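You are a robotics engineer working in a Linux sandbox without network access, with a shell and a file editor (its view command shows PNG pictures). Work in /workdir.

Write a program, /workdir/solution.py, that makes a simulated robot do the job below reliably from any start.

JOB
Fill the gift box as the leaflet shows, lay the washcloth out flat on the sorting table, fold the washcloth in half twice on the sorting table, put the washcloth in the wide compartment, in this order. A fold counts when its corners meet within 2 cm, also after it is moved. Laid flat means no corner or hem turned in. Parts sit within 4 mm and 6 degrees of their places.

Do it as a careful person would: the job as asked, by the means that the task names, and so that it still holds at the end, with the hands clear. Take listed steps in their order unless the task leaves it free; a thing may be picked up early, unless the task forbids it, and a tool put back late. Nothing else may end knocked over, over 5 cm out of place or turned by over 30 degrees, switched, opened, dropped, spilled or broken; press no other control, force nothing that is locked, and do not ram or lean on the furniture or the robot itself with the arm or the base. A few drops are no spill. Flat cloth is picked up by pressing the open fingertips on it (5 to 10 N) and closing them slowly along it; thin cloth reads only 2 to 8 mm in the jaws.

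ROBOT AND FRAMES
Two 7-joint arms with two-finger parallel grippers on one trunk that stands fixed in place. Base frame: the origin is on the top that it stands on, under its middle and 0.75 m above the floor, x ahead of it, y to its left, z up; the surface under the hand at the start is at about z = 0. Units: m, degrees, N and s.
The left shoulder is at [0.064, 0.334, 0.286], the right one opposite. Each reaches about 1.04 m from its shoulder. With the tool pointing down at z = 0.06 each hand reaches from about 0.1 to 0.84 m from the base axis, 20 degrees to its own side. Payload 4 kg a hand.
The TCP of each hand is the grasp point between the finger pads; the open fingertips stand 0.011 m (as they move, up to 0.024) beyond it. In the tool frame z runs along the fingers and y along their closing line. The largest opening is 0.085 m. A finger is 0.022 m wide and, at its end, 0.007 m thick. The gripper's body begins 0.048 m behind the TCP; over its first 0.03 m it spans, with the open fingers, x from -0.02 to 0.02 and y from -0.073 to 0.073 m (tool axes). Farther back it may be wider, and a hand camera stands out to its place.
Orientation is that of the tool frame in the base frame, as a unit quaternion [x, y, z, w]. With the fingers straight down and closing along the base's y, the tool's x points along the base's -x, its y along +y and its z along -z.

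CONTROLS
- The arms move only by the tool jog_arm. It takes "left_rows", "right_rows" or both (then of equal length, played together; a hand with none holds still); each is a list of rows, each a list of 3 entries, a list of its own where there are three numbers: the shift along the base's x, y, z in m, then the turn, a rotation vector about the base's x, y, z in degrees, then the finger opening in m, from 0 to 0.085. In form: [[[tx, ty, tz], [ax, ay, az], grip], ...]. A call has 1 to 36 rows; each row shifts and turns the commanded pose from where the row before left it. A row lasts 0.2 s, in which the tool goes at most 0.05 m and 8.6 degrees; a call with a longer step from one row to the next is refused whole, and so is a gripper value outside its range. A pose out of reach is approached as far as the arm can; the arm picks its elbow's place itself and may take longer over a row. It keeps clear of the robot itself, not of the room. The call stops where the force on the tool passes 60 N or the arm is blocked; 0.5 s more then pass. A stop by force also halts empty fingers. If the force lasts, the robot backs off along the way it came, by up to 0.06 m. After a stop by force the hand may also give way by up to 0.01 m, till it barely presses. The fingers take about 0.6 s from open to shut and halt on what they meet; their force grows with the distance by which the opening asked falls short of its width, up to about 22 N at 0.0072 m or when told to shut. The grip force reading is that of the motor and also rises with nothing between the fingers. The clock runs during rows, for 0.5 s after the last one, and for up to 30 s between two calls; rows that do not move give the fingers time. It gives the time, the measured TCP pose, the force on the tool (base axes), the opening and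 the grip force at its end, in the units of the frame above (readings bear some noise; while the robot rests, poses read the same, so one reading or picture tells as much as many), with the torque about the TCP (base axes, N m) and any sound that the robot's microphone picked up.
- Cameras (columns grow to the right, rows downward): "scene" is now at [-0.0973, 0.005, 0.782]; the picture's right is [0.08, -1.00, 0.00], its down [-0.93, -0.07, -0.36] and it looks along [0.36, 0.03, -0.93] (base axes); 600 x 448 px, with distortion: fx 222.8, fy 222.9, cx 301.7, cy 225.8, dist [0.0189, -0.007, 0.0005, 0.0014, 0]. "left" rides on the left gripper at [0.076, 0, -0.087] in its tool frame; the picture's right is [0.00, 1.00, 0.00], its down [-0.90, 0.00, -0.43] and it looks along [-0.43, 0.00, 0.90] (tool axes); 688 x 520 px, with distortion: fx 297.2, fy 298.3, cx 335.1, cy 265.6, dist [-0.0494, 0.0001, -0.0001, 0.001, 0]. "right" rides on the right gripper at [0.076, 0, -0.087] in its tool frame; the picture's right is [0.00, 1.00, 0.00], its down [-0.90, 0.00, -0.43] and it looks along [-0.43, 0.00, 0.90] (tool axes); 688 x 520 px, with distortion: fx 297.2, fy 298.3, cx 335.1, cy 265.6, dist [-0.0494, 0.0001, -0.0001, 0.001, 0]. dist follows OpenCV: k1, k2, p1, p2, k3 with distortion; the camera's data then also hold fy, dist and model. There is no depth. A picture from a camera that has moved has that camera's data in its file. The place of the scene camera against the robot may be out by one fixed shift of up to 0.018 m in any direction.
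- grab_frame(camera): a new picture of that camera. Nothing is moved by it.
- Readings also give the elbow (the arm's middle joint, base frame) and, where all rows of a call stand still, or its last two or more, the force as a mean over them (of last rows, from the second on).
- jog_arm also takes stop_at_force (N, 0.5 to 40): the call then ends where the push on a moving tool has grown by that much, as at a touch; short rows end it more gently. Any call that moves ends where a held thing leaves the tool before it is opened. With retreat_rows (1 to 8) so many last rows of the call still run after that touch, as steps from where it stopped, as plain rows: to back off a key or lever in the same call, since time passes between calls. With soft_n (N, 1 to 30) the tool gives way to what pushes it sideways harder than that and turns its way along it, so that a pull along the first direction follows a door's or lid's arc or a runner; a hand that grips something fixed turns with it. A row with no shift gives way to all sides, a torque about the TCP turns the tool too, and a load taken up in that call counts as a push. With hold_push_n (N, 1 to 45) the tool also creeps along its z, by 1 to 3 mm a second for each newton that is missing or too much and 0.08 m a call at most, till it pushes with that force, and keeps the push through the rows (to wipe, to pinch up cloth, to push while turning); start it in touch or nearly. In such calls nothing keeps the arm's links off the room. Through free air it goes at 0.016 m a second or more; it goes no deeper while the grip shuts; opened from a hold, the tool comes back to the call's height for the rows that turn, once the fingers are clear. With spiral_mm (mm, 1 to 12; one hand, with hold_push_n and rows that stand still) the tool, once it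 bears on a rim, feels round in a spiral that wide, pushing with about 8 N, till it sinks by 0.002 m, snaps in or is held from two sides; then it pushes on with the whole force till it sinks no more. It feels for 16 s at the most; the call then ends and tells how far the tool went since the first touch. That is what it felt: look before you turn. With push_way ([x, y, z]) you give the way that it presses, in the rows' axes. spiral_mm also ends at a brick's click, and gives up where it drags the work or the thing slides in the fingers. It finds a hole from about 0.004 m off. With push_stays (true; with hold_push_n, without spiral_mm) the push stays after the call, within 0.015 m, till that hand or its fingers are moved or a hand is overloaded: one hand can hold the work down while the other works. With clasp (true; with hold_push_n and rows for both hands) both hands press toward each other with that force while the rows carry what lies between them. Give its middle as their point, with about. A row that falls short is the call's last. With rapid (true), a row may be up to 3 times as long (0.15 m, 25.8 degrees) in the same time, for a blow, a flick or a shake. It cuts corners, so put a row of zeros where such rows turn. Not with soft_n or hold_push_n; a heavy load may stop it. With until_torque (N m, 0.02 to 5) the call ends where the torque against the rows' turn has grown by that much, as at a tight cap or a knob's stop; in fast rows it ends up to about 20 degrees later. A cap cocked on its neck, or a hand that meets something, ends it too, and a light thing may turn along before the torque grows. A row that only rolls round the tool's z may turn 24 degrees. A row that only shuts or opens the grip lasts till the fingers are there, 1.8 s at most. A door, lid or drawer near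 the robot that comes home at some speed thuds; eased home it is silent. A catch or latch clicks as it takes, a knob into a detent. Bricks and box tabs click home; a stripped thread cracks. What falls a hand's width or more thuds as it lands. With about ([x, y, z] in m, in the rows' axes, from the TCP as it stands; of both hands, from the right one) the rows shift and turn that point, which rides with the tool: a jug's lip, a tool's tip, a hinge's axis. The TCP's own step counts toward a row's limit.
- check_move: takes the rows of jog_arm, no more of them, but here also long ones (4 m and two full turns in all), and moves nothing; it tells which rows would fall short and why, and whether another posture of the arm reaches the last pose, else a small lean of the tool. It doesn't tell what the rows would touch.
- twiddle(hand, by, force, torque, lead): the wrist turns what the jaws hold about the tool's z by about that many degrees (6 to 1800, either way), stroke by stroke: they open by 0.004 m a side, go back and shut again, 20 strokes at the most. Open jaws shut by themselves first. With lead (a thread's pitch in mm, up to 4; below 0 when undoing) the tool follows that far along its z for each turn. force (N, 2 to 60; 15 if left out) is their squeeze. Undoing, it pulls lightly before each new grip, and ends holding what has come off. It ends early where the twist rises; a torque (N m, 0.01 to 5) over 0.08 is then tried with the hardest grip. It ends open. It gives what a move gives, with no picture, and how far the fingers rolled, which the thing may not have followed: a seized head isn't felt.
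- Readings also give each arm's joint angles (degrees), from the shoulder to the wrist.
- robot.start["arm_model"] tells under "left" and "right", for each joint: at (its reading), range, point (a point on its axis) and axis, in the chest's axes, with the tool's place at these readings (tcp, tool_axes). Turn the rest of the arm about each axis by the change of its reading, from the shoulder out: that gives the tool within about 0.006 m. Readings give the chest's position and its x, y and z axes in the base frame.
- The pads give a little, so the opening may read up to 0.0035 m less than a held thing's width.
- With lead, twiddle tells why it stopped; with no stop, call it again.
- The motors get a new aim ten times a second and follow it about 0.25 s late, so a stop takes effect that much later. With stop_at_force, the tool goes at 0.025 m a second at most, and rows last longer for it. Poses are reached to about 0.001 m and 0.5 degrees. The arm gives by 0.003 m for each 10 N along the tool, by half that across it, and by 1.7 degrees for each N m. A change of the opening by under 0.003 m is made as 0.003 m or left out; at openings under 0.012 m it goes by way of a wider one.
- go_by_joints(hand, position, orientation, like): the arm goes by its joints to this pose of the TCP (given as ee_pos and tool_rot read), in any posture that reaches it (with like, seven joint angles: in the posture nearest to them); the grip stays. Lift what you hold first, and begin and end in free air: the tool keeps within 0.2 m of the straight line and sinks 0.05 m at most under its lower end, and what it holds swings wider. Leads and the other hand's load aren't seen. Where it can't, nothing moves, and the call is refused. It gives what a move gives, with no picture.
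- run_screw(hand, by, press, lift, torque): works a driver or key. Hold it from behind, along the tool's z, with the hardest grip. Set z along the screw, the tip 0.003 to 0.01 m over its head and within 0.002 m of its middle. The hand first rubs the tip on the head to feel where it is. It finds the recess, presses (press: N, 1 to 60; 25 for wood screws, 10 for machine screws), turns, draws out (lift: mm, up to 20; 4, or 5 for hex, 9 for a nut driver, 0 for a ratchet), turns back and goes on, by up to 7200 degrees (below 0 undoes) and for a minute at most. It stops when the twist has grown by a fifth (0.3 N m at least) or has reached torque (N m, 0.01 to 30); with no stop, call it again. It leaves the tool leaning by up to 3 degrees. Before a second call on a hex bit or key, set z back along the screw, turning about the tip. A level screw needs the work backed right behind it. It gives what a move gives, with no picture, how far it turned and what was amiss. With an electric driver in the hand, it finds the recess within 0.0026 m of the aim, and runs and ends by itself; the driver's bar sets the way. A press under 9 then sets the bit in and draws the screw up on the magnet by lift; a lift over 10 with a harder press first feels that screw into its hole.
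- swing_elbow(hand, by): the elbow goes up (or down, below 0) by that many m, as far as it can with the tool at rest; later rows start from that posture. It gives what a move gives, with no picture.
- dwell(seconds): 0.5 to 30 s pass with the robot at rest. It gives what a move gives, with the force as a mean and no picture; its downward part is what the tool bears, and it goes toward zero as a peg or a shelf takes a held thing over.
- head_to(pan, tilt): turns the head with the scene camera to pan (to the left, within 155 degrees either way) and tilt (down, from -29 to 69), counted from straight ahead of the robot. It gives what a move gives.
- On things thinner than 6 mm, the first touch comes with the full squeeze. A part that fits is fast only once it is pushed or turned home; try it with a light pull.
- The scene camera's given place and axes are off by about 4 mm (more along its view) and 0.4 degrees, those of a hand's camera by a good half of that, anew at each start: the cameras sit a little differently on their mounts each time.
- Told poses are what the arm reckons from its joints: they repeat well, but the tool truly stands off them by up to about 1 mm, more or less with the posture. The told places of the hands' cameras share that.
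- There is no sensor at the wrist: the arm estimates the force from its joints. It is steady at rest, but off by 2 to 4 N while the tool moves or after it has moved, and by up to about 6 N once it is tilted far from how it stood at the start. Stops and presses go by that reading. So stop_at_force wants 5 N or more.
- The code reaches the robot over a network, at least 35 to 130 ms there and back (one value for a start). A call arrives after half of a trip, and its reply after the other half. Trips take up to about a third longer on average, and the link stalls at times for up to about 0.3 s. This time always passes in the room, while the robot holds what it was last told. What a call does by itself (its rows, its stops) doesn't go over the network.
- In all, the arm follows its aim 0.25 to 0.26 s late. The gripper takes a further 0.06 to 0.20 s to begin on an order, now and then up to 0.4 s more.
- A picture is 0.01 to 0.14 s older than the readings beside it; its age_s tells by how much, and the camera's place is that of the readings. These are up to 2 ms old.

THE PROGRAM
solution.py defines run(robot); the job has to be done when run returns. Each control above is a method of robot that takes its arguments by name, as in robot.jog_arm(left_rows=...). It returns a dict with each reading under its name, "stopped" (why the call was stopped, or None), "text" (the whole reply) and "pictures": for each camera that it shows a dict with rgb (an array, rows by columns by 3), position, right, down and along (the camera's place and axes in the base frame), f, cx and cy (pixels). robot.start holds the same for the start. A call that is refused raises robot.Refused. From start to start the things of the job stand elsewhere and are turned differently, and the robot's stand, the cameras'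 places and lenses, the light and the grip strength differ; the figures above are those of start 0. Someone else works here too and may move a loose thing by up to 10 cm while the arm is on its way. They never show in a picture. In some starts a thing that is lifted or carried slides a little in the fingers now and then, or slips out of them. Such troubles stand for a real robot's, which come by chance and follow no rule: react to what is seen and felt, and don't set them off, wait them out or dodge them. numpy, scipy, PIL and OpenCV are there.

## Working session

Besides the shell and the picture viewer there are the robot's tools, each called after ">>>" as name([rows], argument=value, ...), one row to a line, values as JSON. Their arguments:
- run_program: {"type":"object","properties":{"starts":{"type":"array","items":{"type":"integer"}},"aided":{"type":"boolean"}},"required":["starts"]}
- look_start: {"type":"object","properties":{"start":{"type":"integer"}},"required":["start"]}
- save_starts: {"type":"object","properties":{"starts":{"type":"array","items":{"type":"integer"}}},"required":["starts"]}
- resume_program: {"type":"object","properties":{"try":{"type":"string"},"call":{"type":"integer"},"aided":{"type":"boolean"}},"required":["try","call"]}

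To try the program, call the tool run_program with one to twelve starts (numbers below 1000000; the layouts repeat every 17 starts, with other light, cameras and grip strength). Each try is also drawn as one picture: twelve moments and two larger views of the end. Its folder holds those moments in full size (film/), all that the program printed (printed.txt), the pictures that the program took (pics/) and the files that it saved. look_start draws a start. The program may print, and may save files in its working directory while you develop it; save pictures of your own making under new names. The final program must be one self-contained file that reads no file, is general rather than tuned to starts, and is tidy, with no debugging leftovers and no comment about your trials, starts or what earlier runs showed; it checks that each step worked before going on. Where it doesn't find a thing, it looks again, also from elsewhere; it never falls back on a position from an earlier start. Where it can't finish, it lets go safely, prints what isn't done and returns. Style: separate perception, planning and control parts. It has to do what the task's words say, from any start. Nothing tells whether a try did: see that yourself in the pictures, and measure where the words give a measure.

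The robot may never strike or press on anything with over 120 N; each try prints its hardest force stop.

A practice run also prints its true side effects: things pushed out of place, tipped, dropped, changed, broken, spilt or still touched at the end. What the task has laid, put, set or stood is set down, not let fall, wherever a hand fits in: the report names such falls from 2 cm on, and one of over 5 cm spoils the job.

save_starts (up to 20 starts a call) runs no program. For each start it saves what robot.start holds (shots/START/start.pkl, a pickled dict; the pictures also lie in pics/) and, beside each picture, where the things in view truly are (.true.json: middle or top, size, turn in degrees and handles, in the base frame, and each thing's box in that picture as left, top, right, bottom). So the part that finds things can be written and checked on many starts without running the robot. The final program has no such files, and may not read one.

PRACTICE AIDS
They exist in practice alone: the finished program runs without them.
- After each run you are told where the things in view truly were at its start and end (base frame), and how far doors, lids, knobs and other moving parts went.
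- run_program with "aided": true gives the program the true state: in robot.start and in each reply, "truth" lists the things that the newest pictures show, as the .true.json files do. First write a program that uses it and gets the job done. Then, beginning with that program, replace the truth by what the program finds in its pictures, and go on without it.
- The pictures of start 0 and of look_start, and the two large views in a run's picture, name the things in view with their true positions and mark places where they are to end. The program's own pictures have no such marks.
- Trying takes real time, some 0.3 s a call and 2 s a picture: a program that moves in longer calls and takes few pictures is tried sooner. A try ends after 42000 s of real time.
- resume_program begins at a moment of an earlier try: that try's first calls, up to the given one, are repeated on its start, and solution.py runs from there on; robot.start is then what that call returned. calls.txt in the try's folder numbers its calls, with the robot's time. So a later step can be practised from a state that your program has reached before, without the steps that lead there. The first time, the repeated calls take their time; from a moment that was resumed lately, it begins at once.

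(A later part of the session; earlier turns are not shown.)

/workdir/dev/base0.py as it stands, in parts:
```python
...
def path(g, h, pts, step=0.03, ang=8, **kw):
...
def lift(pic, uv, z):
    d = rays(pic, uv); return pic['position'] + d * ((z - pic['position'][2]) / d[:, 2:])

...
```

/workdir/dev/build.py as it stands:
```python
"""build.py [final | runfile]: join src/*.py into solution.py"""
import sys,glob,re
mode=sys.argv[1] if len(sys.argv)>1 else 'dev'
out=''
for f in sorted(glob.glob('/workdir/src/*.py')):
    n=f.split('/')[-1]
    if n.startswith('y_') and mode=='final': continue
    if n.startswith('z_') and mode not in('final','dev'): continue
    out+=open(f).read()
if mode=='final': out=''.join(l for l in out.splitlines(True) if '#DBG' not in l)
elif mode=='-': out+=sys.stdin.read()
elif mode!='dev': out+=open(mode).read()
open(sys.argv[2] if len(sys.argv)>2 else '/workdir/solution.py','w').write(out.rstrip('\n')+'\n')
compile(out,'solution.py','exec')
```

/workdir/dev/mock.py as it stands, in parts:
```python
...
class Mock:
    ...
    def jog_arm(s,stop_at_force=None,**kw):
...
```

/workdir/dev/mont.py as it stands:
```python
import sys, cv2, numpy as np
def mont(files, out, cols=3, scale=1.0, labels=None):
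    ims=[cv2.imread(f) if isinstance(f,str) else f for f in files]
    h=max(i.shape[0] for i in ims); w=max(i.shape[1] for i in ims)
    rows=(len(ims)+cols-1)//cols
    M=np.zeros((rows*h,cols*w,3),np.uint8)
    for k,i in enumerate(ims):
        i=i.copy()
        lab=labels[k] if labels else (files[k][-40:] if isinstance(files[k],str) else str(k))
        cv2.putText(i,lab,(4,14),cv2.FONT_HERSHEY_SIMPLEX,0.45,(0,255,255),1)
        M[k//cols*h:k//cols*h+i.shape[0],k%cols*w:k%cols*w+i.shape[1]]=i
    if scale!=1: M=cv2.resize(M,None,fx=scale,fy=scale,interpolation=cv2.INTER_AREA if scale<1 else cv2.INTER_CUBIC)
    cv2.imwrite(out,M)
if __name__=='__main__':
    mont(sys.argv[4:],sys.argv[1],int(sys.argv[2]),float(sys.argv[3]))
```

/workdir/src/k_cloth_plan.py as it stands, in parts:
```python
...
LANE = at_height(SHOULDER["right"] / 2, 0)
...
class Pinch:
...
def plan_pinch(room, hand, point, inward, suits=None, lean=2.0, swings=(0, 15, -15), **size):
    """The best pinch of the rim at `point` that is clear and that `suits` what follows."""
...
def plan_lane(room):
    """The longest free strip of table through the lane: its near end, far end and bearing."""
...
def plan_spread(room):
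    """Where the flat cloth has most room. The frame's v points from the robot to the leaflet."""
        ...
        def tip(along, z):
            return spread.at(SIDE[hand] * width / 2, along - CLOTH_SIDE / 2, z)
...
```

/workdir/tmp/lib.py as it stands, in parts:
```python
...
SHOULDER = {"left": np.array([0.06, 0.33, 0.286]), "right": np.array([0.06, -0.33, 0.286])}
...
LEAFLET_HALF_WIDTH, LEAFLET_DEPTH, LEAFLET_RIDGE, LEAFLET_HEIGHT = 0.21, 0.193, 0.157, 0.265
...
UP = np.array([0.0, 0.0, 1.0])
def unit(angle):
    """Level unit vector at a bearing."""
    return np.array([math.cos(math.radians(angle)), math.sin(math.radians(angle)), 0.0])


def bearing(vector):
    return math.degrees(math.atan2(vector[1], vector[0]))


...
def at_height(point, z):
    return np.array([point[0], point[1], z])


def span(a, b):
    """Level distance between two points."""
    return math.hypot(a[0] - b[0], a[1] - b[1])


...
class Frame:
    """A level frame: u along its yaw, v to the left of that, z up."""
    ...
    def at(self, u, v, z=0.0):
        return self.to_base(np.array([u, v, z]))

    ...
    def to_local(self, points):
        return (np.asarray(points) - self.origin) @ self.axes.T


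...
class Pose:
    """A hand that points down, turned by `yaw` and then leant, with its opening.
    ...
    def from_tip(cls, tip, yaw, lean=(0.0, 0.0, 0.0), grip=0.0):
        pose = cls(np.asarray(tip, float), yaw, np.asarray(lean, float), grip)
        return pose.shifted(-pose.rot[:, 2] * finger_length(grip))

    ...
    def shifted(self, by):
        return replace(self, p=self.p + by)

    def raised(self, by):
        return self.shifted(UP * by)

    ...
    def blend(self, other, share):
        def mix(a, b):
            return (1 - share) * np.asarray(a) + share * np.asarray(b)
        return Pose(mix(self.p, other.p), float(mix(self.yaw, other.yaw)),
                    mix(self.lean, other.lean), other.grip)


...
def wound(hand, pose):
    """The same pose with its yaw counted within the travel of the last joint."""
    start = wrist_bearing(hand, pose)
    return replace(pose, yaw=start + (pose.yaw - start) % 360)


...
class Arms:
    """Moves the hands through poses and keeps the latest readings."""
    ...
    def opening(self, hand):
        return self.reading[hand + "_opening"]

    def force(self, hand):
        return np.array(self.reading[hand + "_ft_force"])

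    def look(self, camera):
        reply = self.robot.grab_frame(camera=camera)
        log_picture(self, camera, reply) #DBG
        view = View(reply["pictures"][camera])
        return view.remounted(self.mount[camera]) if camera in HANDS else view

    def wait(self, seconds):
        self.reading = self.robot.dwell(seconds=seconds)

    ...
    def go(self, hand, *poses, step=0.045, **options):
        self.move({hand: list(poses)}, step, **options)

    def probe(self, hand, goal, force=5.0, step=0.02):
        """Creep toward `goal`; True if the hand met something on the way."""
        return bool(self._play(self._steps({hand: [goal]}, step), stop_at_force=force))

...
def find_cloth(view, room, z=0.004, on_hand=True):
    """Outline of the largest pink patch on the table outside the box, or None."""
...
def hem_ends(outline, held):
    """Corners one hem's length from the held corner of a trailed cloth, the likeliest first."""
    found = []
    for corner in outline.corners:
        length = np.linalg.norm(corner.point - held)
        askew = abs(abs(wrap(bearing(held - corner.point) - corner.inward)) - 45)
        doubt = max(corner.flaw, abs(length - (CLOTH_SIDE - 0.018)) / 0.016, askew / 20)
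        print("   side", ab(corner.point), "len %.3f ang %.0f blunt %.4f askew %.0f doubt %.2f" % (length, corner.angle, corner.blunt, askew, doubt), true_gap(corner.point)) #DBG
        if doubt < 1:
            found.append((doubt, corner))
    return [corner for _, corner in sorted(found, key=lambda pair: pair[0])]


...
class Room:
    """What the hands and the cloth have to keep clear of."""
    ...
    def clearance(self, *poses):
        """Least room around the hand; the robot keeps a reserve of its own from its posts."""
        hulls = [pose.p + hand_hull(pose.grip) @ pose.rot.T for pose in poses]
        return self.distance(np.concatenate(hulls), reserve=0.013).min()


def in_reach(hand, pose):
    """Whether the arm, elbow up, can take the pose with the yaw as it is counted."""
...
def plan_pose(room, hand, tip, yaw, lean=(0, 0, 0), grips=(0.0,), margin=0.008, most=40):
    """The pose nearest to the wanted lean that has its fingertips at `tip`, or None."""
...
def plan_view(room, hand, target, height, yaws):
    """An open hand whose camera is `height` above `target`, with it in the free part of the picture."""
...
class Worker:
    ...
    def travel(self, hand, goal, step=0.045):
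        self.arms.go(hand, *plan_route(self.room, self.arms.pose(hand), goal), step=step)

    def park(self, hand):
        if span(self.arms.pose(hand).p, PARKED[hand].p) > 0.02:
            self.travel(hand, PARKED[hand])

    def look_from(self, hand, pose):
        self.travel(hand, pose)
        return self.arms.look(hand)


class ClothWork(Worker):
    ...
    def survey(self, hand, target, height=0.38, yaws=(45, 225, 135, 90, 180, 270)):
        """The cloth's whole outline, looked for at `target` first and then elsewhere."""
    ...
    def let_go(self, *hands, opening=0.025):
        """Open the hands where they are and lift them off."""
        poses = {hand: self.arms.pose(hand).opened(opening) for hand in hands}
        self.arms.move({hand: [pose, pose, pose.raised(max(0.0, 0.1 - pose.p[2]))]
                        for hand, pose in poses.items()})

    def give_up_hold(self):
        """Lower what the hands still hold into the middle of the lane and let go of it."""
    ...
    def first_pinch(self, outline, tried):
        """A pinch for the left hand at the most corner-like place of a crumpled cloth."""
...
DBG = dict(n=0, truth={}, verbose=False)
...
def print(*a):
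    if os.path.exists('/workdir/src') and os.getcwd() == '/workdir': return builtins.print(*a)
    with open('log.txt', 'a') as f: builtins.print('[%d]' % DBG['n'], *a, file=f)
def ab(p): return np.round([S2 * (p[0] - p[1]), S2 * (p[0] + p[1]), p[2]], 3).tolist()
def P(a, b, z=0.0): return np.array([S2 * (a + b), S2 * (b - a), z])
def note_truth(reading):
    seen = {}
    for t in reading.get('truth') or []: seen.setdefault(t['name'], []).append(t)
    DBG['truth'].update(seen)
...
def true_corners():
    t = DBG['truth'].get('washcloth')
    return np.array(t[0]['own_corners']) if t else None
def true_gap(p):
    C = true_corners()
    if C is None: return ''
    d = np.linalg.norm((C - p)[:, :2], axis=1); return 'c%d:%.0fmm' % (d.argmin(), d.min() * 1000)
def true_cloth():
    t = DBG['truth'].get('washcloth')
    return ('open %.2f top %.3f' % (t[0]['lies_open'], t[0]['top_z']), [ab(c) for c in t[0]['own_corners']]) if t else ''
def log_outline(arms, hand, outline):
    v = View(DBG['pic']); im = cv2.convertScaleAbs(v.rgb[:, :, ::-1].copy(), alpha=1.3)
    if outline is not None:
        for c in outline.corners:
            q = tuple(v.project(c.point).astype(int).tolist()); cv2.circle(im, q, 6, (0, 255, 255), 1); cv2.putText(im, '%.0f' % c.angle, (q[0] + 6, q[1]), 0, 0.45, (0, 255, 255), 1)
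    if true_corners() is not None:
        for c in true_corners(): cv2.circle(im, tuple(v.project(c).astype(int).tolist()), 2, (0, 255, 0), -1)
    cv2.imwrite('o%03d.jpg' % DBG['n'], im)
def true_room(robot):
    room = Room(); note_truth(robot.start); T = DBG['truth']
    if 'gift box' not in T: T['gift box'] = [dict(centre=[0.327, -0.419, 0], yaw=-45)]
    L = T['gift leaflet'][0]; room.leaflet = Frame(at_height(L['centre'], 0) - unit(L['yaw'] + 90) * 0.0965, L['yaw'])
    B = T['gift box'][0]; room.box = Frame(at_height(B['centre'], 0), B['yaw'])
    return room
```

View /workdir/tmp/m.jpg

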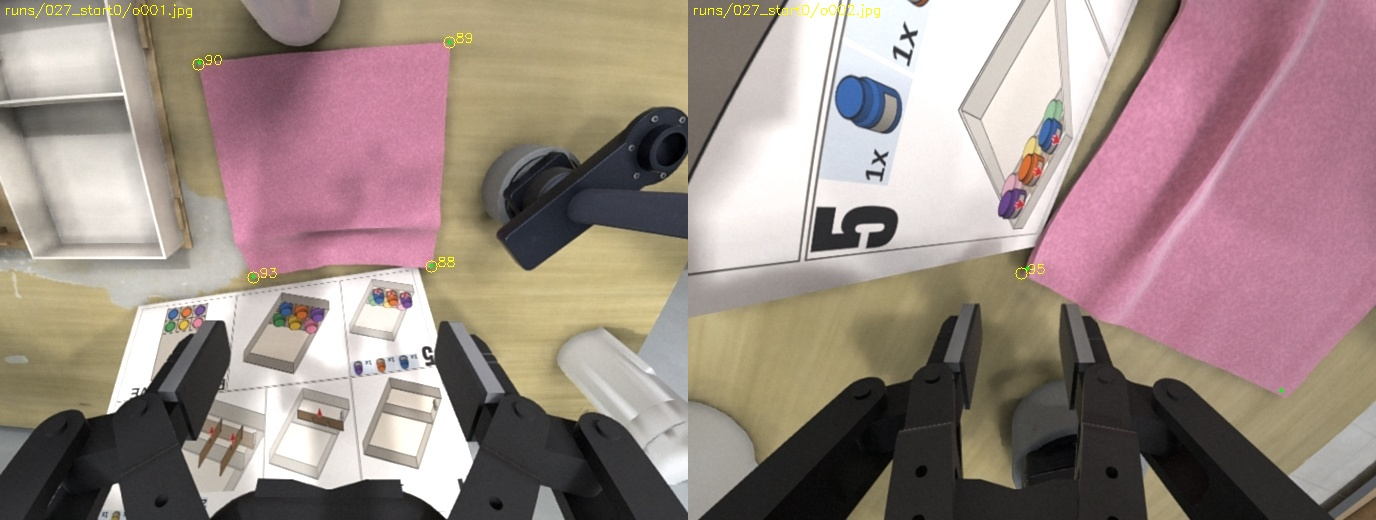

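```bash
cd /workdir && cat > tmp/e2.py <<'E'

def run(robot):
    arms = Arms(robot); room = true_room(robot); w = ClothWork(arms, room)
    L = room.leaflet
    u, v, _ = L.to_local(SHOULDER['right'])
    by = min(0.04, 0.362 + v)
    print('nudge', u, v, by, DBG['truth']['gift leaflet'][0])
    z = 0.03; face = z * LEAFLET_RIDGE / LEAFLET_HEIGHT - 0.011
    a = wound('left', Pose.from_tip(L.at(u, face - 0.015, z), L.yaw + 90)); b = a.shifted(unit(L.yaw + 90) * (0.015 + by))
    print(room.clearance(a), a.yaw, in_reach('left', a))
    w.travel('left', a); print(arms.probe('left', b, 8.0), arms.force('left'))
    arms.go('left', b.shifted(unit(L.yaw + 90) * -0.02).raised(0.03))
    w.survey('left', LANE + unit(0) * 0.1)
    T = DBG['truth']['gift leaflet'][0]; print(T)
    room.leaflet = Frame(at_height(T['centre'], 0) - unit(T['yaw'] + 90) * 0.0965, T['yaw'])
    w.lane, w.spread = plan_lane(room), plan_spread(room)
    print("lane", ab(w.lane[0]), ab(w.lane[1]), "spread", ab(w.spread.origin), w.spread.yaw + 45)
    offs = [-90, -45, -90, 0, -90, -45, -90, -135, -90, 0]
    pinch = None
    for off in offs:
        try:
            if pinch is None:
                w.park('right')
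                pinch = w.first_pinch(w.survey('left', LANE + unit(0) * 0.1), [])
            w.park('right')
            w.pinch('left', replace(pinch, depth=0.028, opening=0.04)); pinch = None
            near, far, way = w.lane
            poses = [plan_pose(room, 'left', far - unit(way) * al + UP * z, way + 255 + off) for al, z in [(0.0, 0.385), (0.01, 0.35), (0.12, 0.25), (0.18, 0.195), (0.24, 0.14), (0.345, 0.035)]]
            start = arms.pose('left'); lift = start.blend(poses[0], 0.4)
            arms.go('left', start.raised(0.04), lift.raised(0.3 - lift.p[2]), poses[0], step=0.035)
            arms.wait(0.6); op = arms.opening('left')
            arms.go('left', *poses[1:], step=0.028)
            held = arms.pose('left')
            pose = plan_view(room, 'right', at_height(held.tip + unit(way) * 0.24, 0), 0.27, [way + 270, way + 90])
            o = find_cloth(w.look_from('right', pose), room); log_outline(arms, 'right', o)
            end = max(o.corners, key=lambda c: span(c.point, held.tip))
            print('TRAIL off', off, 'op', op, arms.opening('left'), 'len %.3f' % np.linalg.norm(end.point - held.tip), true_gap(held.tip), 'good', [true_gap(c.point) for c in hem_ends(o, held.tip)])
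            w.let_go('left')
            pinch = plan_pinch(room, 'left', end.point, end.inward, lambda p: p.yaw > 90)
        except Failed as e:
            print('FAILED', e); pinch = None; w.give_up_hold()
E
python3 dev/build.py tmp/e2.py
```

```text
(no output)
```

>>> run_program(starts=[0,2], aided=true)

```text
start 0: the program crashed; ended at 1 s after 1 calls; force stops 1, the hardest at 60 N; side effects: gift leaflet is still touched; picture: runs/028_start0/film.png
truly, at the start (base frame, m): long strip middle [0.566, -0.481, 0.028], turned -45.0 degrees; short strip middle [0.495, -0.552, 0.028], turned -45.0 degrees; short strip middle [0.53, -0.516, 0.028], turned -45.0 degrees; pink jar middle [0.453, -0.598, 0.04], turned -7.0 degrees; yellow jar middle [0.417, -0.744, 0.037], turned 25.0 degrees; green jar middle [0.4, -0.544, 0.04], turned -32.0 degrees; purple jar middle [0.346, -0.598, 0.04], turned -107.0 degrees; orange jar middle [0.539, -0.68, 0.037], turned 95.0 degrees; blue jar middle [0.4, -0.651, 0.04], turned -82.0 degrees; washcloth middle [0.089, -0.157, 0.021], its own corners [[0.121, -0.195, 0.003], [0.082, -0.085, 0.005], [0.023, -0.172, 0.03], [0.092, -0.267, 0.003]], 28% lying open; sorting table top [0.362, -0.189, 0.0], turned -45.0 degrees; wide compartment top [0.365, -0.381, 0.01], turned -45.0 degrees; gift leaflet middle [0.389, -0.051, 0.133], turned -35.0 degrees; gift board middle [0.407, -0.499, 0.01], turned -45.0 degrees; gift box middle [0.327, -0.419, 0.031], turned -45.0 degrees; teal t-shirt middle [0.606, -0.788, 0.037], its own corners (two of the hem, then the upper outer ends) [[0.662, -0.845, 0.002], [0.602, -0.801, 0.001], [0.638, -0.688, 0.001], [0.586, -0.885, 0.001]], the middle of its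 top edge [0.556, -0.72, 0.005], 19% lying open
truly, at the end (base frame, m): long strip middle [0.566, -0.481, 0.028], turned -45.0 degrees; short strip middle [0.495, -0.552, 0.028], turned -45.0 degrees; short strip middle [0.53, -0.516, 0.028], turned -45.0 degrees; pink jar middle [0.453, -0.598, 0.04], turned -7.0 degrees; yellow jar middle [0.417, -0.744, 0.037], turned 25.0 degrees; green jar middle [0.4, -0.544, 0.04], turned -32.0 degrees; purple jar middle [0.346, -0.598, 0.04], turned -107.0 degrees; orange jar middle [0.539, -0.68, 0.037], turned 95.0 degrees; blue jar middle [0.4, -0.651, 0.04], turned -82.0 degrees; washcloth middle [0.089, -0.157, 0.021], its own corners [[0.121, -0.195, 0.003], [0.082, -0.085, 0.005], [0.023, -0.172, 0.03], [0.092, -0.267, 0.003]], 28% lying open; sorting table top [0.362, -0.189, 0.0], turned -45.0 degrees; wide compartment top [0.365, -0.381, 0.01], turned -45.0 degrees; gift leaflet middle [0.359, -0.079, 0.133], turned -23.0 degrees; gift board middle [0.407, -0.499, 0.01], turned -45.0 degrees; gift box middle [0.327, -0.419, 0.031], turned -45.0 degrees; teal t-shirt middle [0.606, -0.788, 0.037], its own corners (two of the hem, then the upper outer ends) [[0.662, -0.845, 0.002], [0.602, -0.801, 0.001], [0.638, -0.688, 0.001], [0.586, -0.885, 0.001]], the middle of its top edge [0.556, -0.72, 0.005], 19% lying open
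Traceback (most recent call last):
  File "solution.py", line 1023, in run
    w.travel('left', a); print(arms.probe('left', b, 8.0), arms.force('left'))
    ~~~~~~~~^^^^^^^^^^^
  File "solution.py", line 767, in travel
    self.arms.go(hand, *plan_route(self.room, self.arms.pose(hand), goal), step=step)
    ~~~~~~~~~~~~^^^^^^^^^^^^^^^^^^^^^^^^^^^^^^^^^^^^^^^^^^^^^^^^^^^^^^^^^^^^^^^^^^^^^
  File "solution.py", line 247, in go
    self.move({hand: list(poses)}, step, **options)
    ~~~~~~~~~^^^^^^^^^^^^^^^^^^^^^^^^^^^^^^^^^^^^^^
  File "solution.py", line 244, in move
    raise Stopped(trouble)
<run_path>.Stopped: stopped in row 4 (left hand): the force on the tool passed its limit at 60 N (the readings are from after the stop); the commanded pose is now the measured one

start 2: the program ran to its end; ended at 258 s after 118 calls; force stops 0; side effects: none; picture: runs/028_start2/film.png
truly, at the start (base frame, m): long strip middle [0.531, -0.516, 0.028], turned -45.0 degrees; short strip middle [0.46, -0.587, 0.028], turned -45.0 degrees; short strip middle [0.495, -0.551, 0.028], turned -45.0 degrees; pink jar middle [0.418, -0.633, 0.04], turned -7.0 degrees; yellow jar middle [0.42, -0.769, 0.04], turned -88.0 degrees; green jar middle [0.365, -0.58, 0.04], turned -32.0 degrees; purple jar middle [0.311, -0.633, 0.04], turned -107.0 degrees; orange jar middle [0.475, -0.717, 0.04], turned 19.0 degrees; blue jar middle [0.364, -0.686, 0.04], turned -82.0 degrees; washcloth middle [0.06, -0.143, 0.022], its own corners [[0.095, -0.177, 0.003], [0.057, -0.065, 0.007], [0.008, -0.168, 0.035], [0.061, -0.25, 0.003]], 28% lying open; sorting table top [0.327, -0.224, 0.0], turned -45.0 degrees; wide compartment top [0.33, -0.417, 0.01], turned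 -45.0 degrees; gift leaflet middle [0.392, -0.066, 0.133], turned -60.0 degrees; gift board middle [0.371, -0.534, 0.01], turned -45.0 degrees; gift box middle [0.292, -0.455, 0.031], turned -45.0 degrees; teal t-shirt middle [0.571, -0.824, 0.037], its own corners (two of the hem, then the upper outer ends) [[0.627, -0.88, 0.002], [0.567, -0.836, 0.001], [0.603, -0.723, 0.001], [0.551, -0.92, 0.001]], the middle of its top edge [0.521, -0.755, 0.005], 19% lying open
truly, at the end (base frame, m): long strip middle [0.531, -0.516, 0.028], turned -45.0 degrees; short strip middle [0.46, -0.587, 0.028], turned -45.0 degrees; short strip middle [0.495, -0.551, 0.028], turned -45.0 degrees; pink jar middle [0.418, -0.633, 0.04], turned -7.0 degrees; yellow jar middle [0.42, -0.769, 0.04], turned -88.0 degrees; green jar middle [0.365, -0.58, 0.04], turned -32.0 degrees; purple jar middle [0.311, -0.633, 0.04], turned -107.0 degrees; orange jar middle [0.475, -0.717, 0.04], turned 19.0 degrees; blue jar middle [0.364, -0.686, 0.04], turned -82.0 degrees; washcloth middle [0.139, -0.204, 0.009], its own corners [[0.146, -0.123, 0.003], [-0.032, -0.144, 0.003], [0.225, -0.083, 0.003], [0.289, -0.276, 0.004]], 61% lying open; sorting table top [0.327, -0.224, 0.0], turned -45.0 degrees; wide compartment top [0.33, -0.417, 0.01], turned -45.0 degrees; gift board middle [0.371, -0.534, 0.01], turned -45.0 degrees; gift box middle [0.292, -0.455, 0.031], turned -45.0 degrees; gift leaflet middle [0.42, -0.049, 0.133], turned -58.0 degrees; teal t-shirt middle [0.571, -0.824, 0.037], its own corners (two of the hem, then the upper outer ends) [[0.627, -0.88, 0.002], [0.567, -0.836, 0.001], [0.603, -0.723, 0.001], [0.551, -0.92, 0.001]], the middle of its top edge [0.521, -0.755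, 0.005], 19% lying open
truly, parts that move: left drawer of the table slides from 0 (shut) to 310 (open) mm: 0 at the start, 0 to 0 on the way, 0 at the end; right drawer of the table slides from 0 (shut) to 310 (open) mm: 0 at the start, 0 to 0 on the way, 0 at the end; brown mailer left front ear turns from 90 (shut) to 0 (open) degrees: -0 at the start, -0 to -0 on the way, -0 at the end
```

```bash
cd /workdir; for s in 0 2; do grep -v " side " runs/028_start$s/log.txt | cut -c1-220; done
```

```text
[0] nudge -0.10947319682913648 -0.3207500679161229 0.04 {'name': 'gift leaflet', 'centre': [0.389, -0.051, 0.133], 'size': [0.42, 0.193, 0.265], 'yaw': -35.0, 'tilt': 0, 'foot_top_z': [0.0, 0.265]}
[0] 0.01290516398086195 55.0 True
[0] nudge 0.06263070659909178 -0.32302043405643366 0.03897956594356633 {'name': 'gift leaflet', 'centre': [0.392, -0.066, 0.133], 'size': [0.42, 0.193, 0.265], 'yaw': -60.0, 'tilt': 0, 'foot_top_z': [0.0, 0.265]}
[0] 0.012905163980861934 30.0 True
[0] True [0.4 0.5 0.9]
[1] {'name': 'gift leaflet', 'centre': [0.42, -0.049, 0.133], 'size': [0.42, 0.193, 0.265], 'yaw': -58.0, 'tilt': 0, 'foot_top_z': [0.0, 0.265]}
[1] lane [0.103, -0.124, 0.0] [0.375, 0.096, 0.0] spread [0.256, 0.015, 0.0] -13.0
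[3]   pinched left z 0.0059 op 0.0048 lean [-1.  0.  0.] c2:31mm
[4] TRAIL off -90 op 0.0048 0.0048 len 0.316 c2:25mm good []
[5]   pinched left z 0.0081 op 0.0023 lean [-2.  1.  0.] c0:24mm
[6] TRAIL off -45 op 0.0023 0.0023 len 0.301 c0:24mm good []
[7]   pinched left z 0.0031 op 0.002 lean [-2.  1.  0.] c2:28mm
[7]    jog left t 86.7 [0.353, 0.094, 0.371] goal [0.373, 0.095, 0.409] yaw 178/159 F [-0.4 -0.3  0.7] op 0.0 stopped in row 15 (left hand): the held thing left the tool; the commanded pose is now the measured one
[7] FAILED stopped in row 15 (left hand): the held thing left the tool; the commanded pose is now the measured one
[10]   pinched left z 0.0035 op 0.0023 lean [2. 1. 0.] c0:30mm
[11] TRAIL off 0 op 0.0023 0.0023 len 0.341 c0:1mm good []
[12]   pinched left z 0.0033 op 0.0032 lean [-2.  1.  0.] c2:29mm
[12]    jog left t 140.3 [0.374, 0.095, 0.408] goal [0.373, 0.095, 0.409] yaw 159/159 F [ 0.  -0.2  0.2] op 0.0 stopped in row 16 (left hand): the held thing left the tool; the commanded pose is now the measured one
[12] FAILED stopped in row 16 (left hand): the held thing left the tool; the commanded pose is now the measured one
[16]   pinched left z 0.0036 op 0.0023 lean [ 1. -1.  0.] c0:24mm
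[17] TRAIL off -45 op 0.002 0.002 len 0.363 c0:0mm good []
[18]   pinched left z 0.0054 op 0.0 lean [ 1. -1.  0.] c2:25mm
[18] FAILED the cloth slipped out of the fingers
[20]   pinched left z 0.0071 op 0.004 lean [ 1. -0.  0.] c2:30mm
[20]    jog left t 212.3 [0.352, 0.104, 0.219] goal [0.373, 0.095, 0.409] yaw 208/114 F [0.1 0.  0.7] op 0.0 stopped in row 7 (left hand): the held thing left the tool; the commanded pose is now the measured one
[20] FAILED stopped in row 7 (left hand): the held thing left the tool; the commanded pose is now the measured one
[23]   pinched left z 0.0038 op 0.0036 lean [ 1. -2.  0.] c1:24mm
[24] TRAIL off -90 op 0.0023 0.0023 len 0.321 c1:1mm good ['c2:1mm']
[24]    jog left t 255.8 [0.358, -0.012, 0.368] goal [0.395, 0.003, 0.095] yaw 112/106 F [-0.9  0.  -0.2] op 0.0404 the left arm fell short
[24]      ['left hand out of reach, approached as far as the arm can: row 13 (row 13: joint 6 at its end (1 is at the shoulder); short by 0.04 m and 7.0 degrees)']
[24] FAILED the left arm fell short
```

```bash
cd /workdir && awk '$2>74 && $2<90 || $2>128 && $2<142 || $2>203 && $2<214' runs/028_start2/calls.txt | tr '\n' ';'; python3 dev/mont.py tmp/m.jpg 3 0.7 runs/028_start2/o004.jpg runs/028_start2/o006.jpg runs/028_start2/o011.jpg runs/028_start2/o017.jpg runs/028_start2/o024.jpg runs/028_start2/o007.jpg runs/028_start2/o012.jpg runs/028_start2/o018.jpg runs/028_start2/o020.jpg
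```

```text
33 75.9 s jog_arm;34 78.0 s jog_arm;35 78.2 s grab_frame;36 79.3 s jog_arm;37 81.5 s jog_arm;38 83.1 s jog_arm;39 86.7 s jog_arm;40 88.7 s jog_arm;58 130.2 s jog_arm;59 130.3 s grab_frame;60 132.2 s jog_arm;61 134.2 s jog_arm;62 136.4 s jog_arm;63 140.3 s jog_arm;93 205.5 s jog_arm;94 205.6 s grab_frame;95 206.7 s jog_arm;96 208.7 s jog_arm;97 210.3 s jog_arm;98 212.3 s jog_arm;99 213.9 s jog_arm;
```

View /workdir/tmp/m.jpg

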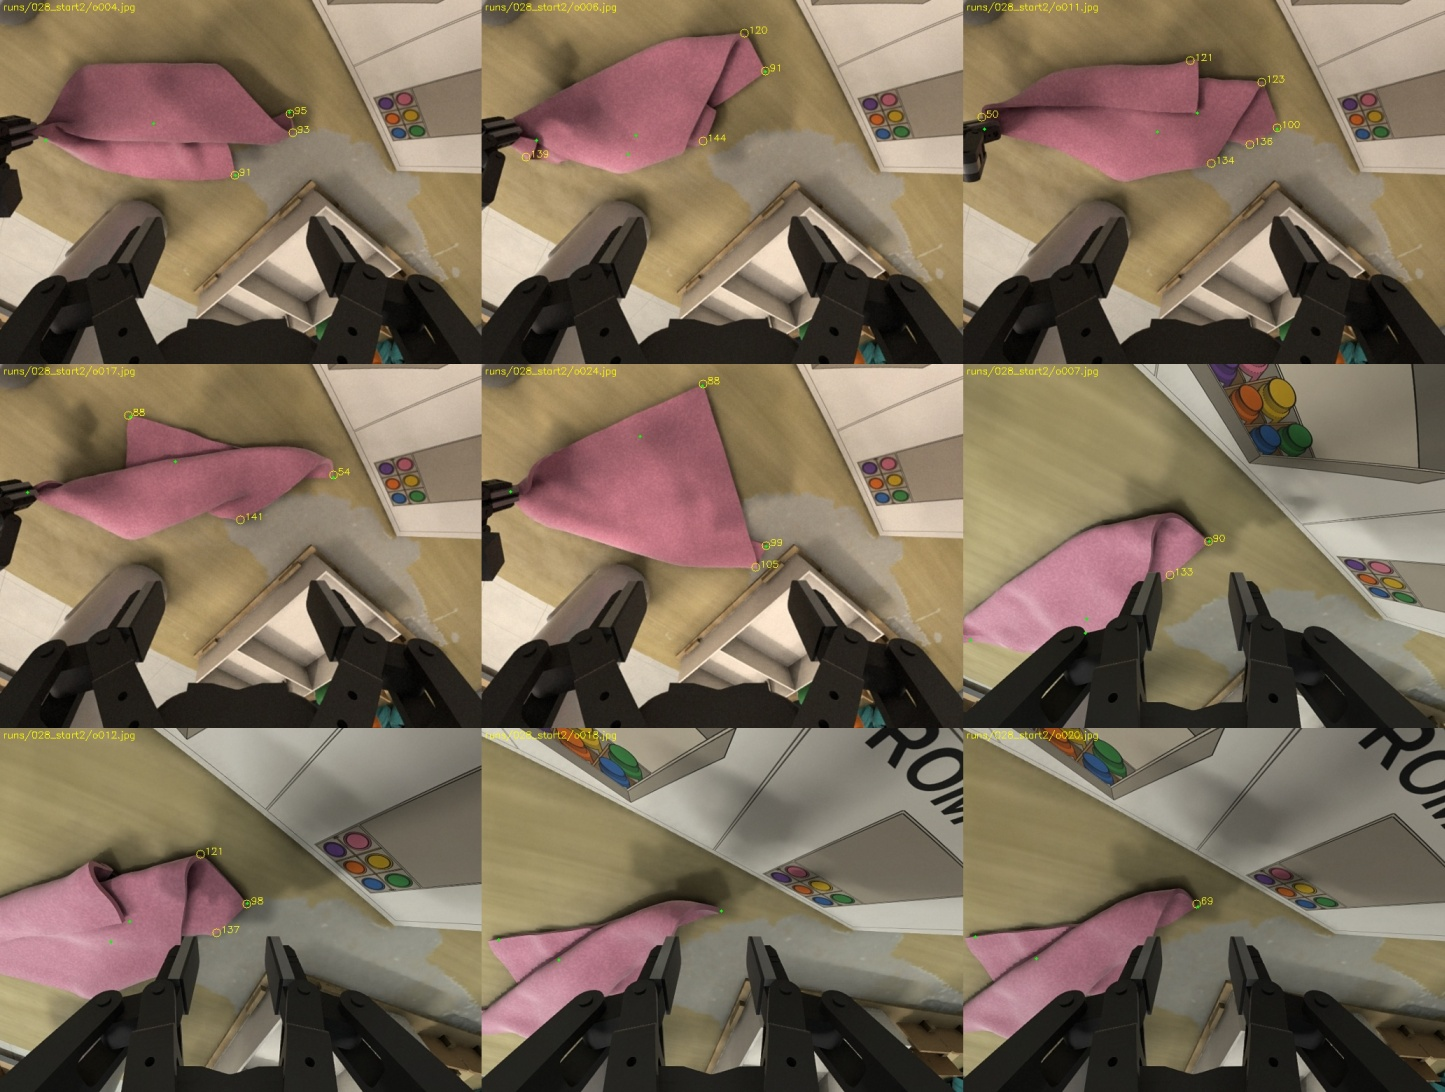

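```bash
cd /workdir && cat > tmp/e3.py <<'E'

def run(robot):
    arms = Arms(robot); h = 'left'
    def show(tag):
        arms.look(h); q = arms.pose(h); print(tag, arms.reading['t'], 'op', arms.opening(h), 'gf', arms.reading['left_grip_force'], 'tip', ab(q.tip), 'F', arms.force(h), min(true_corners().tolist(), key=lambda c: np.linalg.norm(c - q.tip)), q.tip.round(3))
    arms.grip[h] = 0.0
    show('pinched')
    try:
        for dz in (0.04, 0.08, 0.08, 0.08, 0.05, 0.05):
            arms.go(h, arms.pose(h).raised(dz), step=0.02); show('up')
        for k in range(3):
            arms.wait(1.5); show('wait')
        q = arms.pose(h); arms.go(h, replace(q, yaw=q.yaw - 60)); show('turn')
    except Failed as e: print(e); show('fail')
E
python3 dev/build.py tmp/e3.py
```

```text
(no output)
```

>>> resume_program(try="028_start2", call=38, aided=true)

```text
start 2: the program ran to its end; ended at 102 s after 21 calls; force stops 0; side effects: none; picture: runs/029_start2/film.png
truly, at the start (base frame, m): long strip middle [0.531, -0.516, 0.028], turned -45.0 degrees; short strip middle [0.46, -0.587, 0.028], turned -45.0 degrees; short strip middle [0.495, -0.551, 0.028], turned -45.0 degrees; pink jar middle [0.418, -0.633, 0.04], turned -7.0 degrees; yellow jar middle [0.42, -0.769, 0.04], turned -88.0 degrees; green jar middle [0.365, -0.58, 0.04], turned -32.0 degrees; purple jar middle [0.311, -0.633, 0.04], turned -107.0 degrees; orange jar middle [0.475, -0.717, 0.04], turned 19.0 degrees; blue jar middle [0.364, -0.686, 0.04], turned -82.0 degrees; washcloth middle [0.06, -0.143, 0.022], its own corners [[0.095, -0.177, 0.003], [0.057, -0.065, 0.007], [0.008, -0.168, 0.035], [0.061, -0.25, 0.003]], 28% lying open; sorting table top [0.327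, -0.224, 0.0], turned -45.0 degrees; wide compartment top [0.33, -0.417, 0.01], turned -45.0 degrees; gift leaflet middle [0.392, -0.066, 0.133], turned -60.0 degrees; gift board middle [0.371, -0.534, 0.01], turned -45.0 degrees; gift box middle [0.292, -0.455, 0.031], turned -45.0 degrees; teal t-shirt middle [0.571, -0.824, 0.037], its own corners (two of the hem, then the upper outer ends) [[0.627, -0.88, 0.002], [0.567, -0.836, 0.001], [0.603, -0.723, 0.001], [0.551, -0.92, 0.001]], the middle of its top edge [0.521, -0.755, 0.005], 19% lying open
truly, at the end (base frame, m): long strip middle [0.531, -0.516, 0.028], turned -45.0 degrees; short strip middle [0.46, -0.587, 0.028], turned -45.0 degrees; short strip middle [0.495, -0.551, 0.028], turned -45.0 degrees; pink jar middle [0.418, -0.633, 0.04], turned -7.0 degrees; yellow jar middle [0.42, -0.769, 0.04], turned -88.0 degrees; green jar middle [0.365, -0.58, 0.04], turned -32.0 degrees; purple jar middle [0.311, -0.633, 0.04], turned -107.0 degrees; orange jar middle [0.475, -0.717, 0.04], turned 19.0 degrees; blue jar middle [0.364, -0.686, 0.04], turned -82.0 degrees; washcloth middle [0.261, -0.12, 0.023], its own corners [[0.297, -0.166, 0.003], [0.203, -0.186, 0.003], [0.211, -0.09, 0.028], [0.223, -0.065, 0.01]], 24% lying open; sorting table top [0.327, -0.224, 0.0], turned -45.0 degrees; wide compartment top [0.33, -0.417, 0.01], turned -45.0 degrees; gift board middle [0.371, -0.534, 0.01], turned -45.0 degrees; gift box middle [0.292, -0.455, 0.031], turned -45.0 degrees; gift leaflet middle [0.42, -0.049, 0.133], turned -58.0 degrees; teal t-shirt middle [0.571, -0.824, 0.037], its own corners (two of the hem, then the upper outer ends) [[0.627, -0.88, 0.002], [0.567, -0.836, 0.001], [0.603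, -0.723, 0.001], [0.551, -0.92, 0.001]], the middle of its top edge [0.521, -0.755, 0.005], 19% lying open
truly, parts that move: left drawer of the table slides from 0 (shut) to 310 (open) mm: 0 at the start, 0 to 0 on the way, 0 at the end; right drawer of the table slides from 0 (shut) to 310 (open) mm: 0 at the start, 0 to 0 on the way, 0 at the end; brown mailer left front ear turns from 90 (shut) to 0 (open) degrees: -0 at the start, -0 to -0 on the way, -0 at the end
```

```bash
cd /workdir; cat runs/029_start2/log.txt | cut -c1-250; python3 - <<'E'
import cv2,glob,sys
sys.path.insert(0,'dev'); from mont import mont
ims=[cv2.convertScaleAbs(cv2.imread(f)[230:480,220:450],alpha=1.6) for f in sorted(glob.glob('runs/029_start2/v*.png'))]
mont(ims[:8],'tmp/m.jpg',4,1.6)
E
```

```text
[1] pinched 83.1 op 0.002 gf 39.1 tip [0.277, 0.094, 0.003] F [ 2.9 -0.4  3.3] [0.263, -0.128, 0.005] [ 0.262 -0.129  0.003]
[2] up 84.3 op 0.002 gf 39.5 tip [0.276, 0.095, 0.043] F [-0.3  0.3  0.1] [0.263, -0.127, 0.044] [ 0.262 -0.128  0.043]
[3] up 85.9 op 0.002 gf 39.5 tip [0.277, 0.094, 0.123] F [ 0.2  0.  -0.6] [0.263, -0.128, 0.125] [ 0.262 -0.129  0.123]
[4] up 87.7 op 0.002 gf 39.1 tip [0.276, 0.094, 0.203] F [ 0.5 -0.2 -1.2] [0.262, -0.127, 0.205] [ 0.261 -0.128  0.203]
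[5] up 89.3 op 0.002 gf 39.2 tip [0.276, 0.095, 0.284] F [ 0.  -0.8 -0.5] [0.263, -0.127, 0.285] [ 0.263 -0.128  0.284]
[6] up 90.7 op 0.002 gf 39.0 tip [0.276, 0.094, 0.333] F [ 0.   0.2 -1.3] [0.262, -0.127, 0.335] [ 0.262 -0.129  0.333]
[7] up 92.1 op 0.002 gf 38.9 tip [0.276, 0.094, 0.382] F [ 0.1 -0.5  0.5] [0.263, -0.127, 0.384] [ 0.262 -0.128  0.382]
[8] wait 94.4 op 0.002 gf 39.3 tip [0.276, 0.094, 0.383] F [ 0.2 -0.7  0.5] [0.263, -0.127, 0.385] [ 0.262 -0.128  0.383]
[9] wait 96.6 op 0.002 gf 39.2 tip [0.276, 0.094, 0.383] F [ 0.2 -0.7  0.5] [0.263, -0.127, 0.385] [ 0.262 -0.128  0.383]
[10] wait 98.9 op 0.002 gf 39.4 tip [0.276, 0.094, 0.383] F [ 0.2 -0.7  0.5] [0.263, -0.127, 0.385] [ 0.262 -0.128  0.383]
[10]    jog left t 101.5 [0.277, 0.094, 0.407] goal [0.276, 0.095, 0.407] yaw 193/193 F [-1.3  0.9  2. ] op 0.0 stopped in row 8 (left hand): the held thing left the tool; the commanded pose is now the measured one
[10] stopped in row 8 (left hand): the held thing left the tool; the commanded pose is now the measured one
[11] fail 101.5 op 0.0 gf 23.3 tip [0.276, 0.094, 0.383] F [-1.3  0.9  2. ] [0.211, -0.09, 0.028] [ 0.262 -0.129  0.383]
```

View /workdir/tmp/m.jpg

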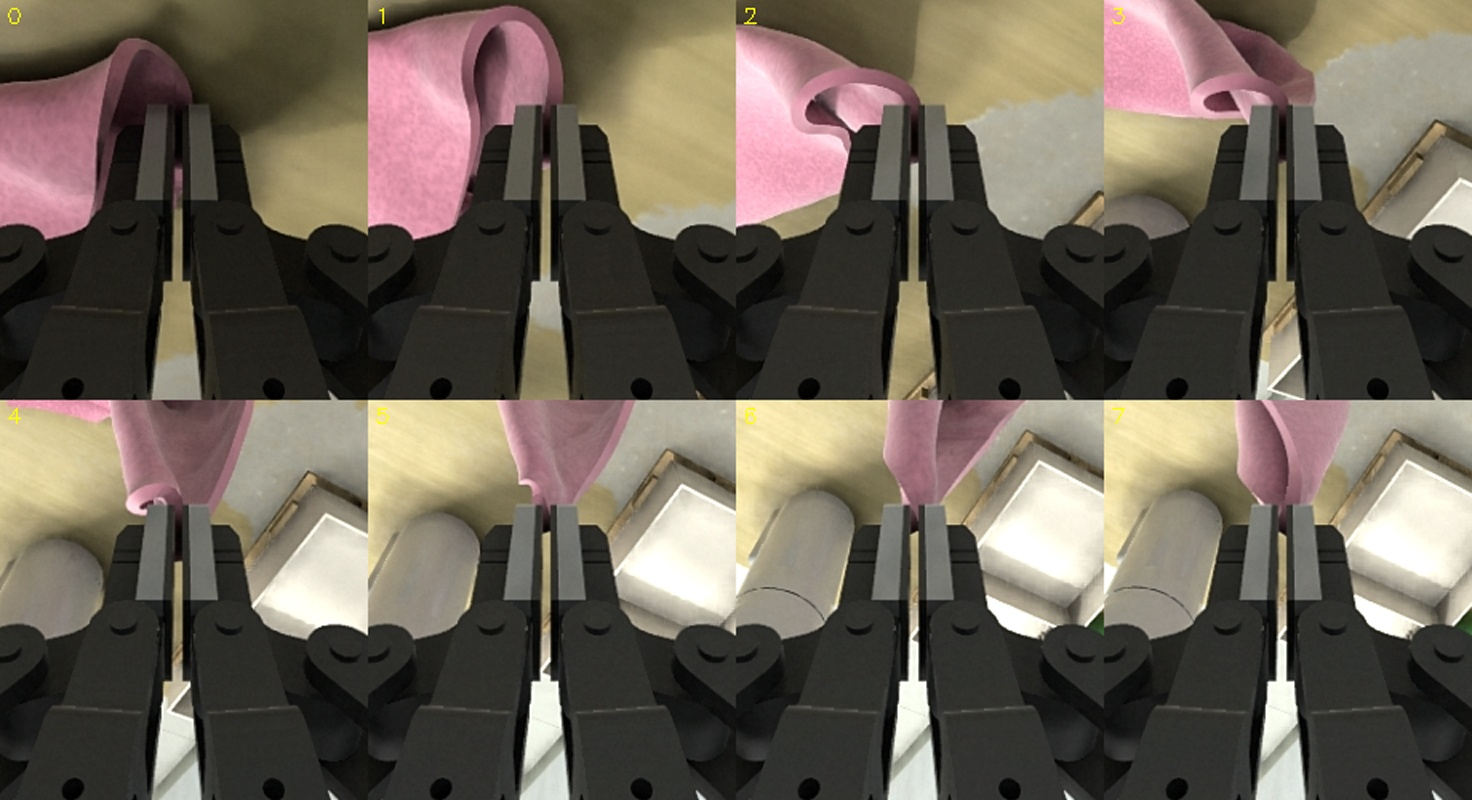

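```bash
cd /workdir && ls runs tmp | tr '\n' ' '; echo; for r in 003 004 005 006 007 008 009 010 011 012 013; do f=$(ls -d runs/${r}_*); echo "== $f"; sed -n '/^def run/,$p' $f/solution.py | grep -n "pinch\|scoop" | head -4 | cut -c1-170; done; grep -n -A22 "def pinch" dev/base0.py | cut -c1-190
```

```text
runs: 002_start1 003_start1 004_start1 005_start1 006_start1 007_start1 008_start1 009_start7 010_start7 011_start1 012_start1 013_start1 014_start1 015_start1 016_start1 017_start1 018_start1 019_start1 020_start1 021_start1 022_start0 022_start1 023_start0 024_start0 025_start7 026_start0 026_start3 027_start0 028_start0 028_start2 029_start2  tmp: a.png b.png c.png e1.py e2.py e3.py lib.py m.jpg m.png mock place.py t.py t1.py t2.py 
== runs/003_start1
== runs/004_start1
== runs/005_start1
== runs/006_start1
== runs/007_start1
5:    pinch(g, 'right', p, D(154), 0.045); cl(g, 'right', 'c0')
== runs/008_start1
== runs/009_start7
== runs/010_start7
== runs/011_start1
== runs/012_start1
7:    pinch2(g, 'left', p, R); cl(g, 'left', 'e0')
== runs/013_start1
8:    pinch2(g, 'left', p, R); cl(g, 'left', 'e0')
120:def pinch(g, h, p, R, op=0.04, push=7, z0=0.04, n=6):
121-    path(g, h, [(p + [0, 0, 0.08], R, op), (p + [0, 0, z0],)], step=0.045)
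122-    g.move(h, p + [0, 0, 0.01], stop_at_force=6)
123-    rows = [[[0,0,0],[0,0,0], float(o)] for o in np.linspace(op, 0, n + 1)[1:]]
124-    g.jog(**{h + '_rows': rows}, hold_push_n=push); g.g[h] = 0
125:def pinch2(g, h, p, R, op=0.035, n=4):
126-    back = -R[:, 2]
127-    path(g, h, [(p + back * 0.09, R, op), (p + back * 0.034,)], step=0.045)
128-    g.move(h, p + back * 0.015, stop_at_force=5)
129-    rows = [[[0, 0, 0.0004], [0,0,0], float(o)] for o in np.linspace(op, 0, n + 1)[1:]]
130-    g.jog(**{h + '_rows': rows}); g.g[h] = 0
131-def U(deg): return P(np.cos(np.radians(deg)), np.sin(np.radians(deg)), 0)
132-Z = np.array([0, 0, 1.])
133-def rays(pic, uv):
134-    K = np.array([[pic['f'], 0, pic['cx']], [0, pic['fy'], pic['cy']], [0, 0, 1]])
135-    n = cv2.undistortPoints(np.array(uv, float).reshape(-1, 1, 2), K, np.array(pic['dist'], float)).reshape(-1, 2)
136-    return n[:, :1] * pic['right'] + n[:, 1:] * pic['down'] + pic['along']
137-def lift(pic, uv, z):
138-    d = rays(pic, uv); return pic['position'] + d * ((z - pic['position'][2]) / d[:, 2:])
139-
140-def touch(g, h, p, R, op=0.035):
141-    back = -R[:, 2]
142-    path(g, h, [(p + back * 0.07, R, op), (p + back * 0.033,)], step=0.045)
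143-    g.move(h, p + back * 0.015, stop_at_force=5)
144-def close_rows(op, shift, n=4, rise=0.0004):
145-    return [[list(map(float, np.array(shift) / n + Z * rise)), [0, 0, 0], float(o)] for o in np.linspace(op, 0, n + 1)[1:]]
146-def ext(w): return 0.024 - 0.013 * (w / 0.085) ** 2
147-def scoop(g, h, e, inn_deg, yaw, th, depth=0.024, op=0.035, n=5, force=5, sink=0.0):
```

```bash
cd /workdir && cat > tmp/e4.py <<'E'

def run(robot):
    arms = Arms(robot); room = Room(); h = 'left'
    note_truth(robot.start)
    room.leaflet = Frame(P(0.328,0.144), math.degrees(math.atan2(0.072,0.414))-45); room.box = Frame(P(0.528,-0.065), -45)
    w = ClothWork(arms, room)
    def show(tag, i):
        arms.look(h); q = arms.pose(h); d = true_corners()[i] - q.tip
        print(tag, 'op', arms.opening(h), 'gf', arms.reading['left_grip_force'], 'tipz %.4f' % q.tip[2], 'F', arms.force(h), 'corner-tip in/side/up', np.round([d @ unit(inw), d @ unit(inw + 90), d[2]], 3))
    arms.look(h)
    for name, i, kind, depth, op, push in [('A', 2, 'scoop', 0.03, 0.04, 8), ('B', 3, 'ridge', 0.027, 0.04, 8), ('C', 2, 'scoop', 0.036, 0.046, 14), ('D', 3, 'cross', 0.035, 0.04, 8), ('E', 2, 'ridge', 0.022, 0.036, 8)]:
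        C = true_corners(); c = at_height(C[i], 0); inw = bearing(C.mean(0) - c)
        yaw = inw + 90 if kind != 'cross' else inw
        if i == 2: yaw = inw + 270 if kind != 'cross' else inw + 180
        def pose(o, z):
            mid = c + unit(inw) * (depth - o / 2 if kind == 'scoop' else depth)
            return wound(h, Pose.from_tip(at_height(mid, z), yaw, (0, 0, 0), o))
        try:
            w.travel(h, pose(op, 0.075)); arms.go(h, pose(op, 0.025)); arms.probe(h, pose(op, -0.008))
            z = arms.pose(h).tip[2]; print(name, 'touch %.4f' % z, arms.force(h))
            rows = [[(pose(b, 0).tip - pose(a, 0).tip).tolist(), [0, 0, 0], float(b)] for a, b in zip(np.linspace(op, 0, 9), np.linspace(op, 0, 9)[1:])]
            rows = [[[0, 0, 0], [0, 0, 0], op]] * 3 + rows
            arms.reading = robot.jog_arm(left_rows=rows, hold_push_n=push); arms.grip[h] = 0.0
            q = arms.pose(h); print(name, 'closed', arms.opening(h), 'tipz %.4f' % q.tip[2], arms.force(h), arms.reading['t'])
            arms.go(h, q.raised(0.05).shifted(unit(inw) * 0.02), step=0.02); show(name + ' up', i)
            arms.go(h, q.raised(0.004), step=0.02)
            w.let_go(h); show(name + ' free', i); print(true_cloth())
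        except Failed as e: print(e); w.let_go(h); arms.look(h)
E
python3 dev/build.py tmp/e4.py
```

```text
(no output)
```

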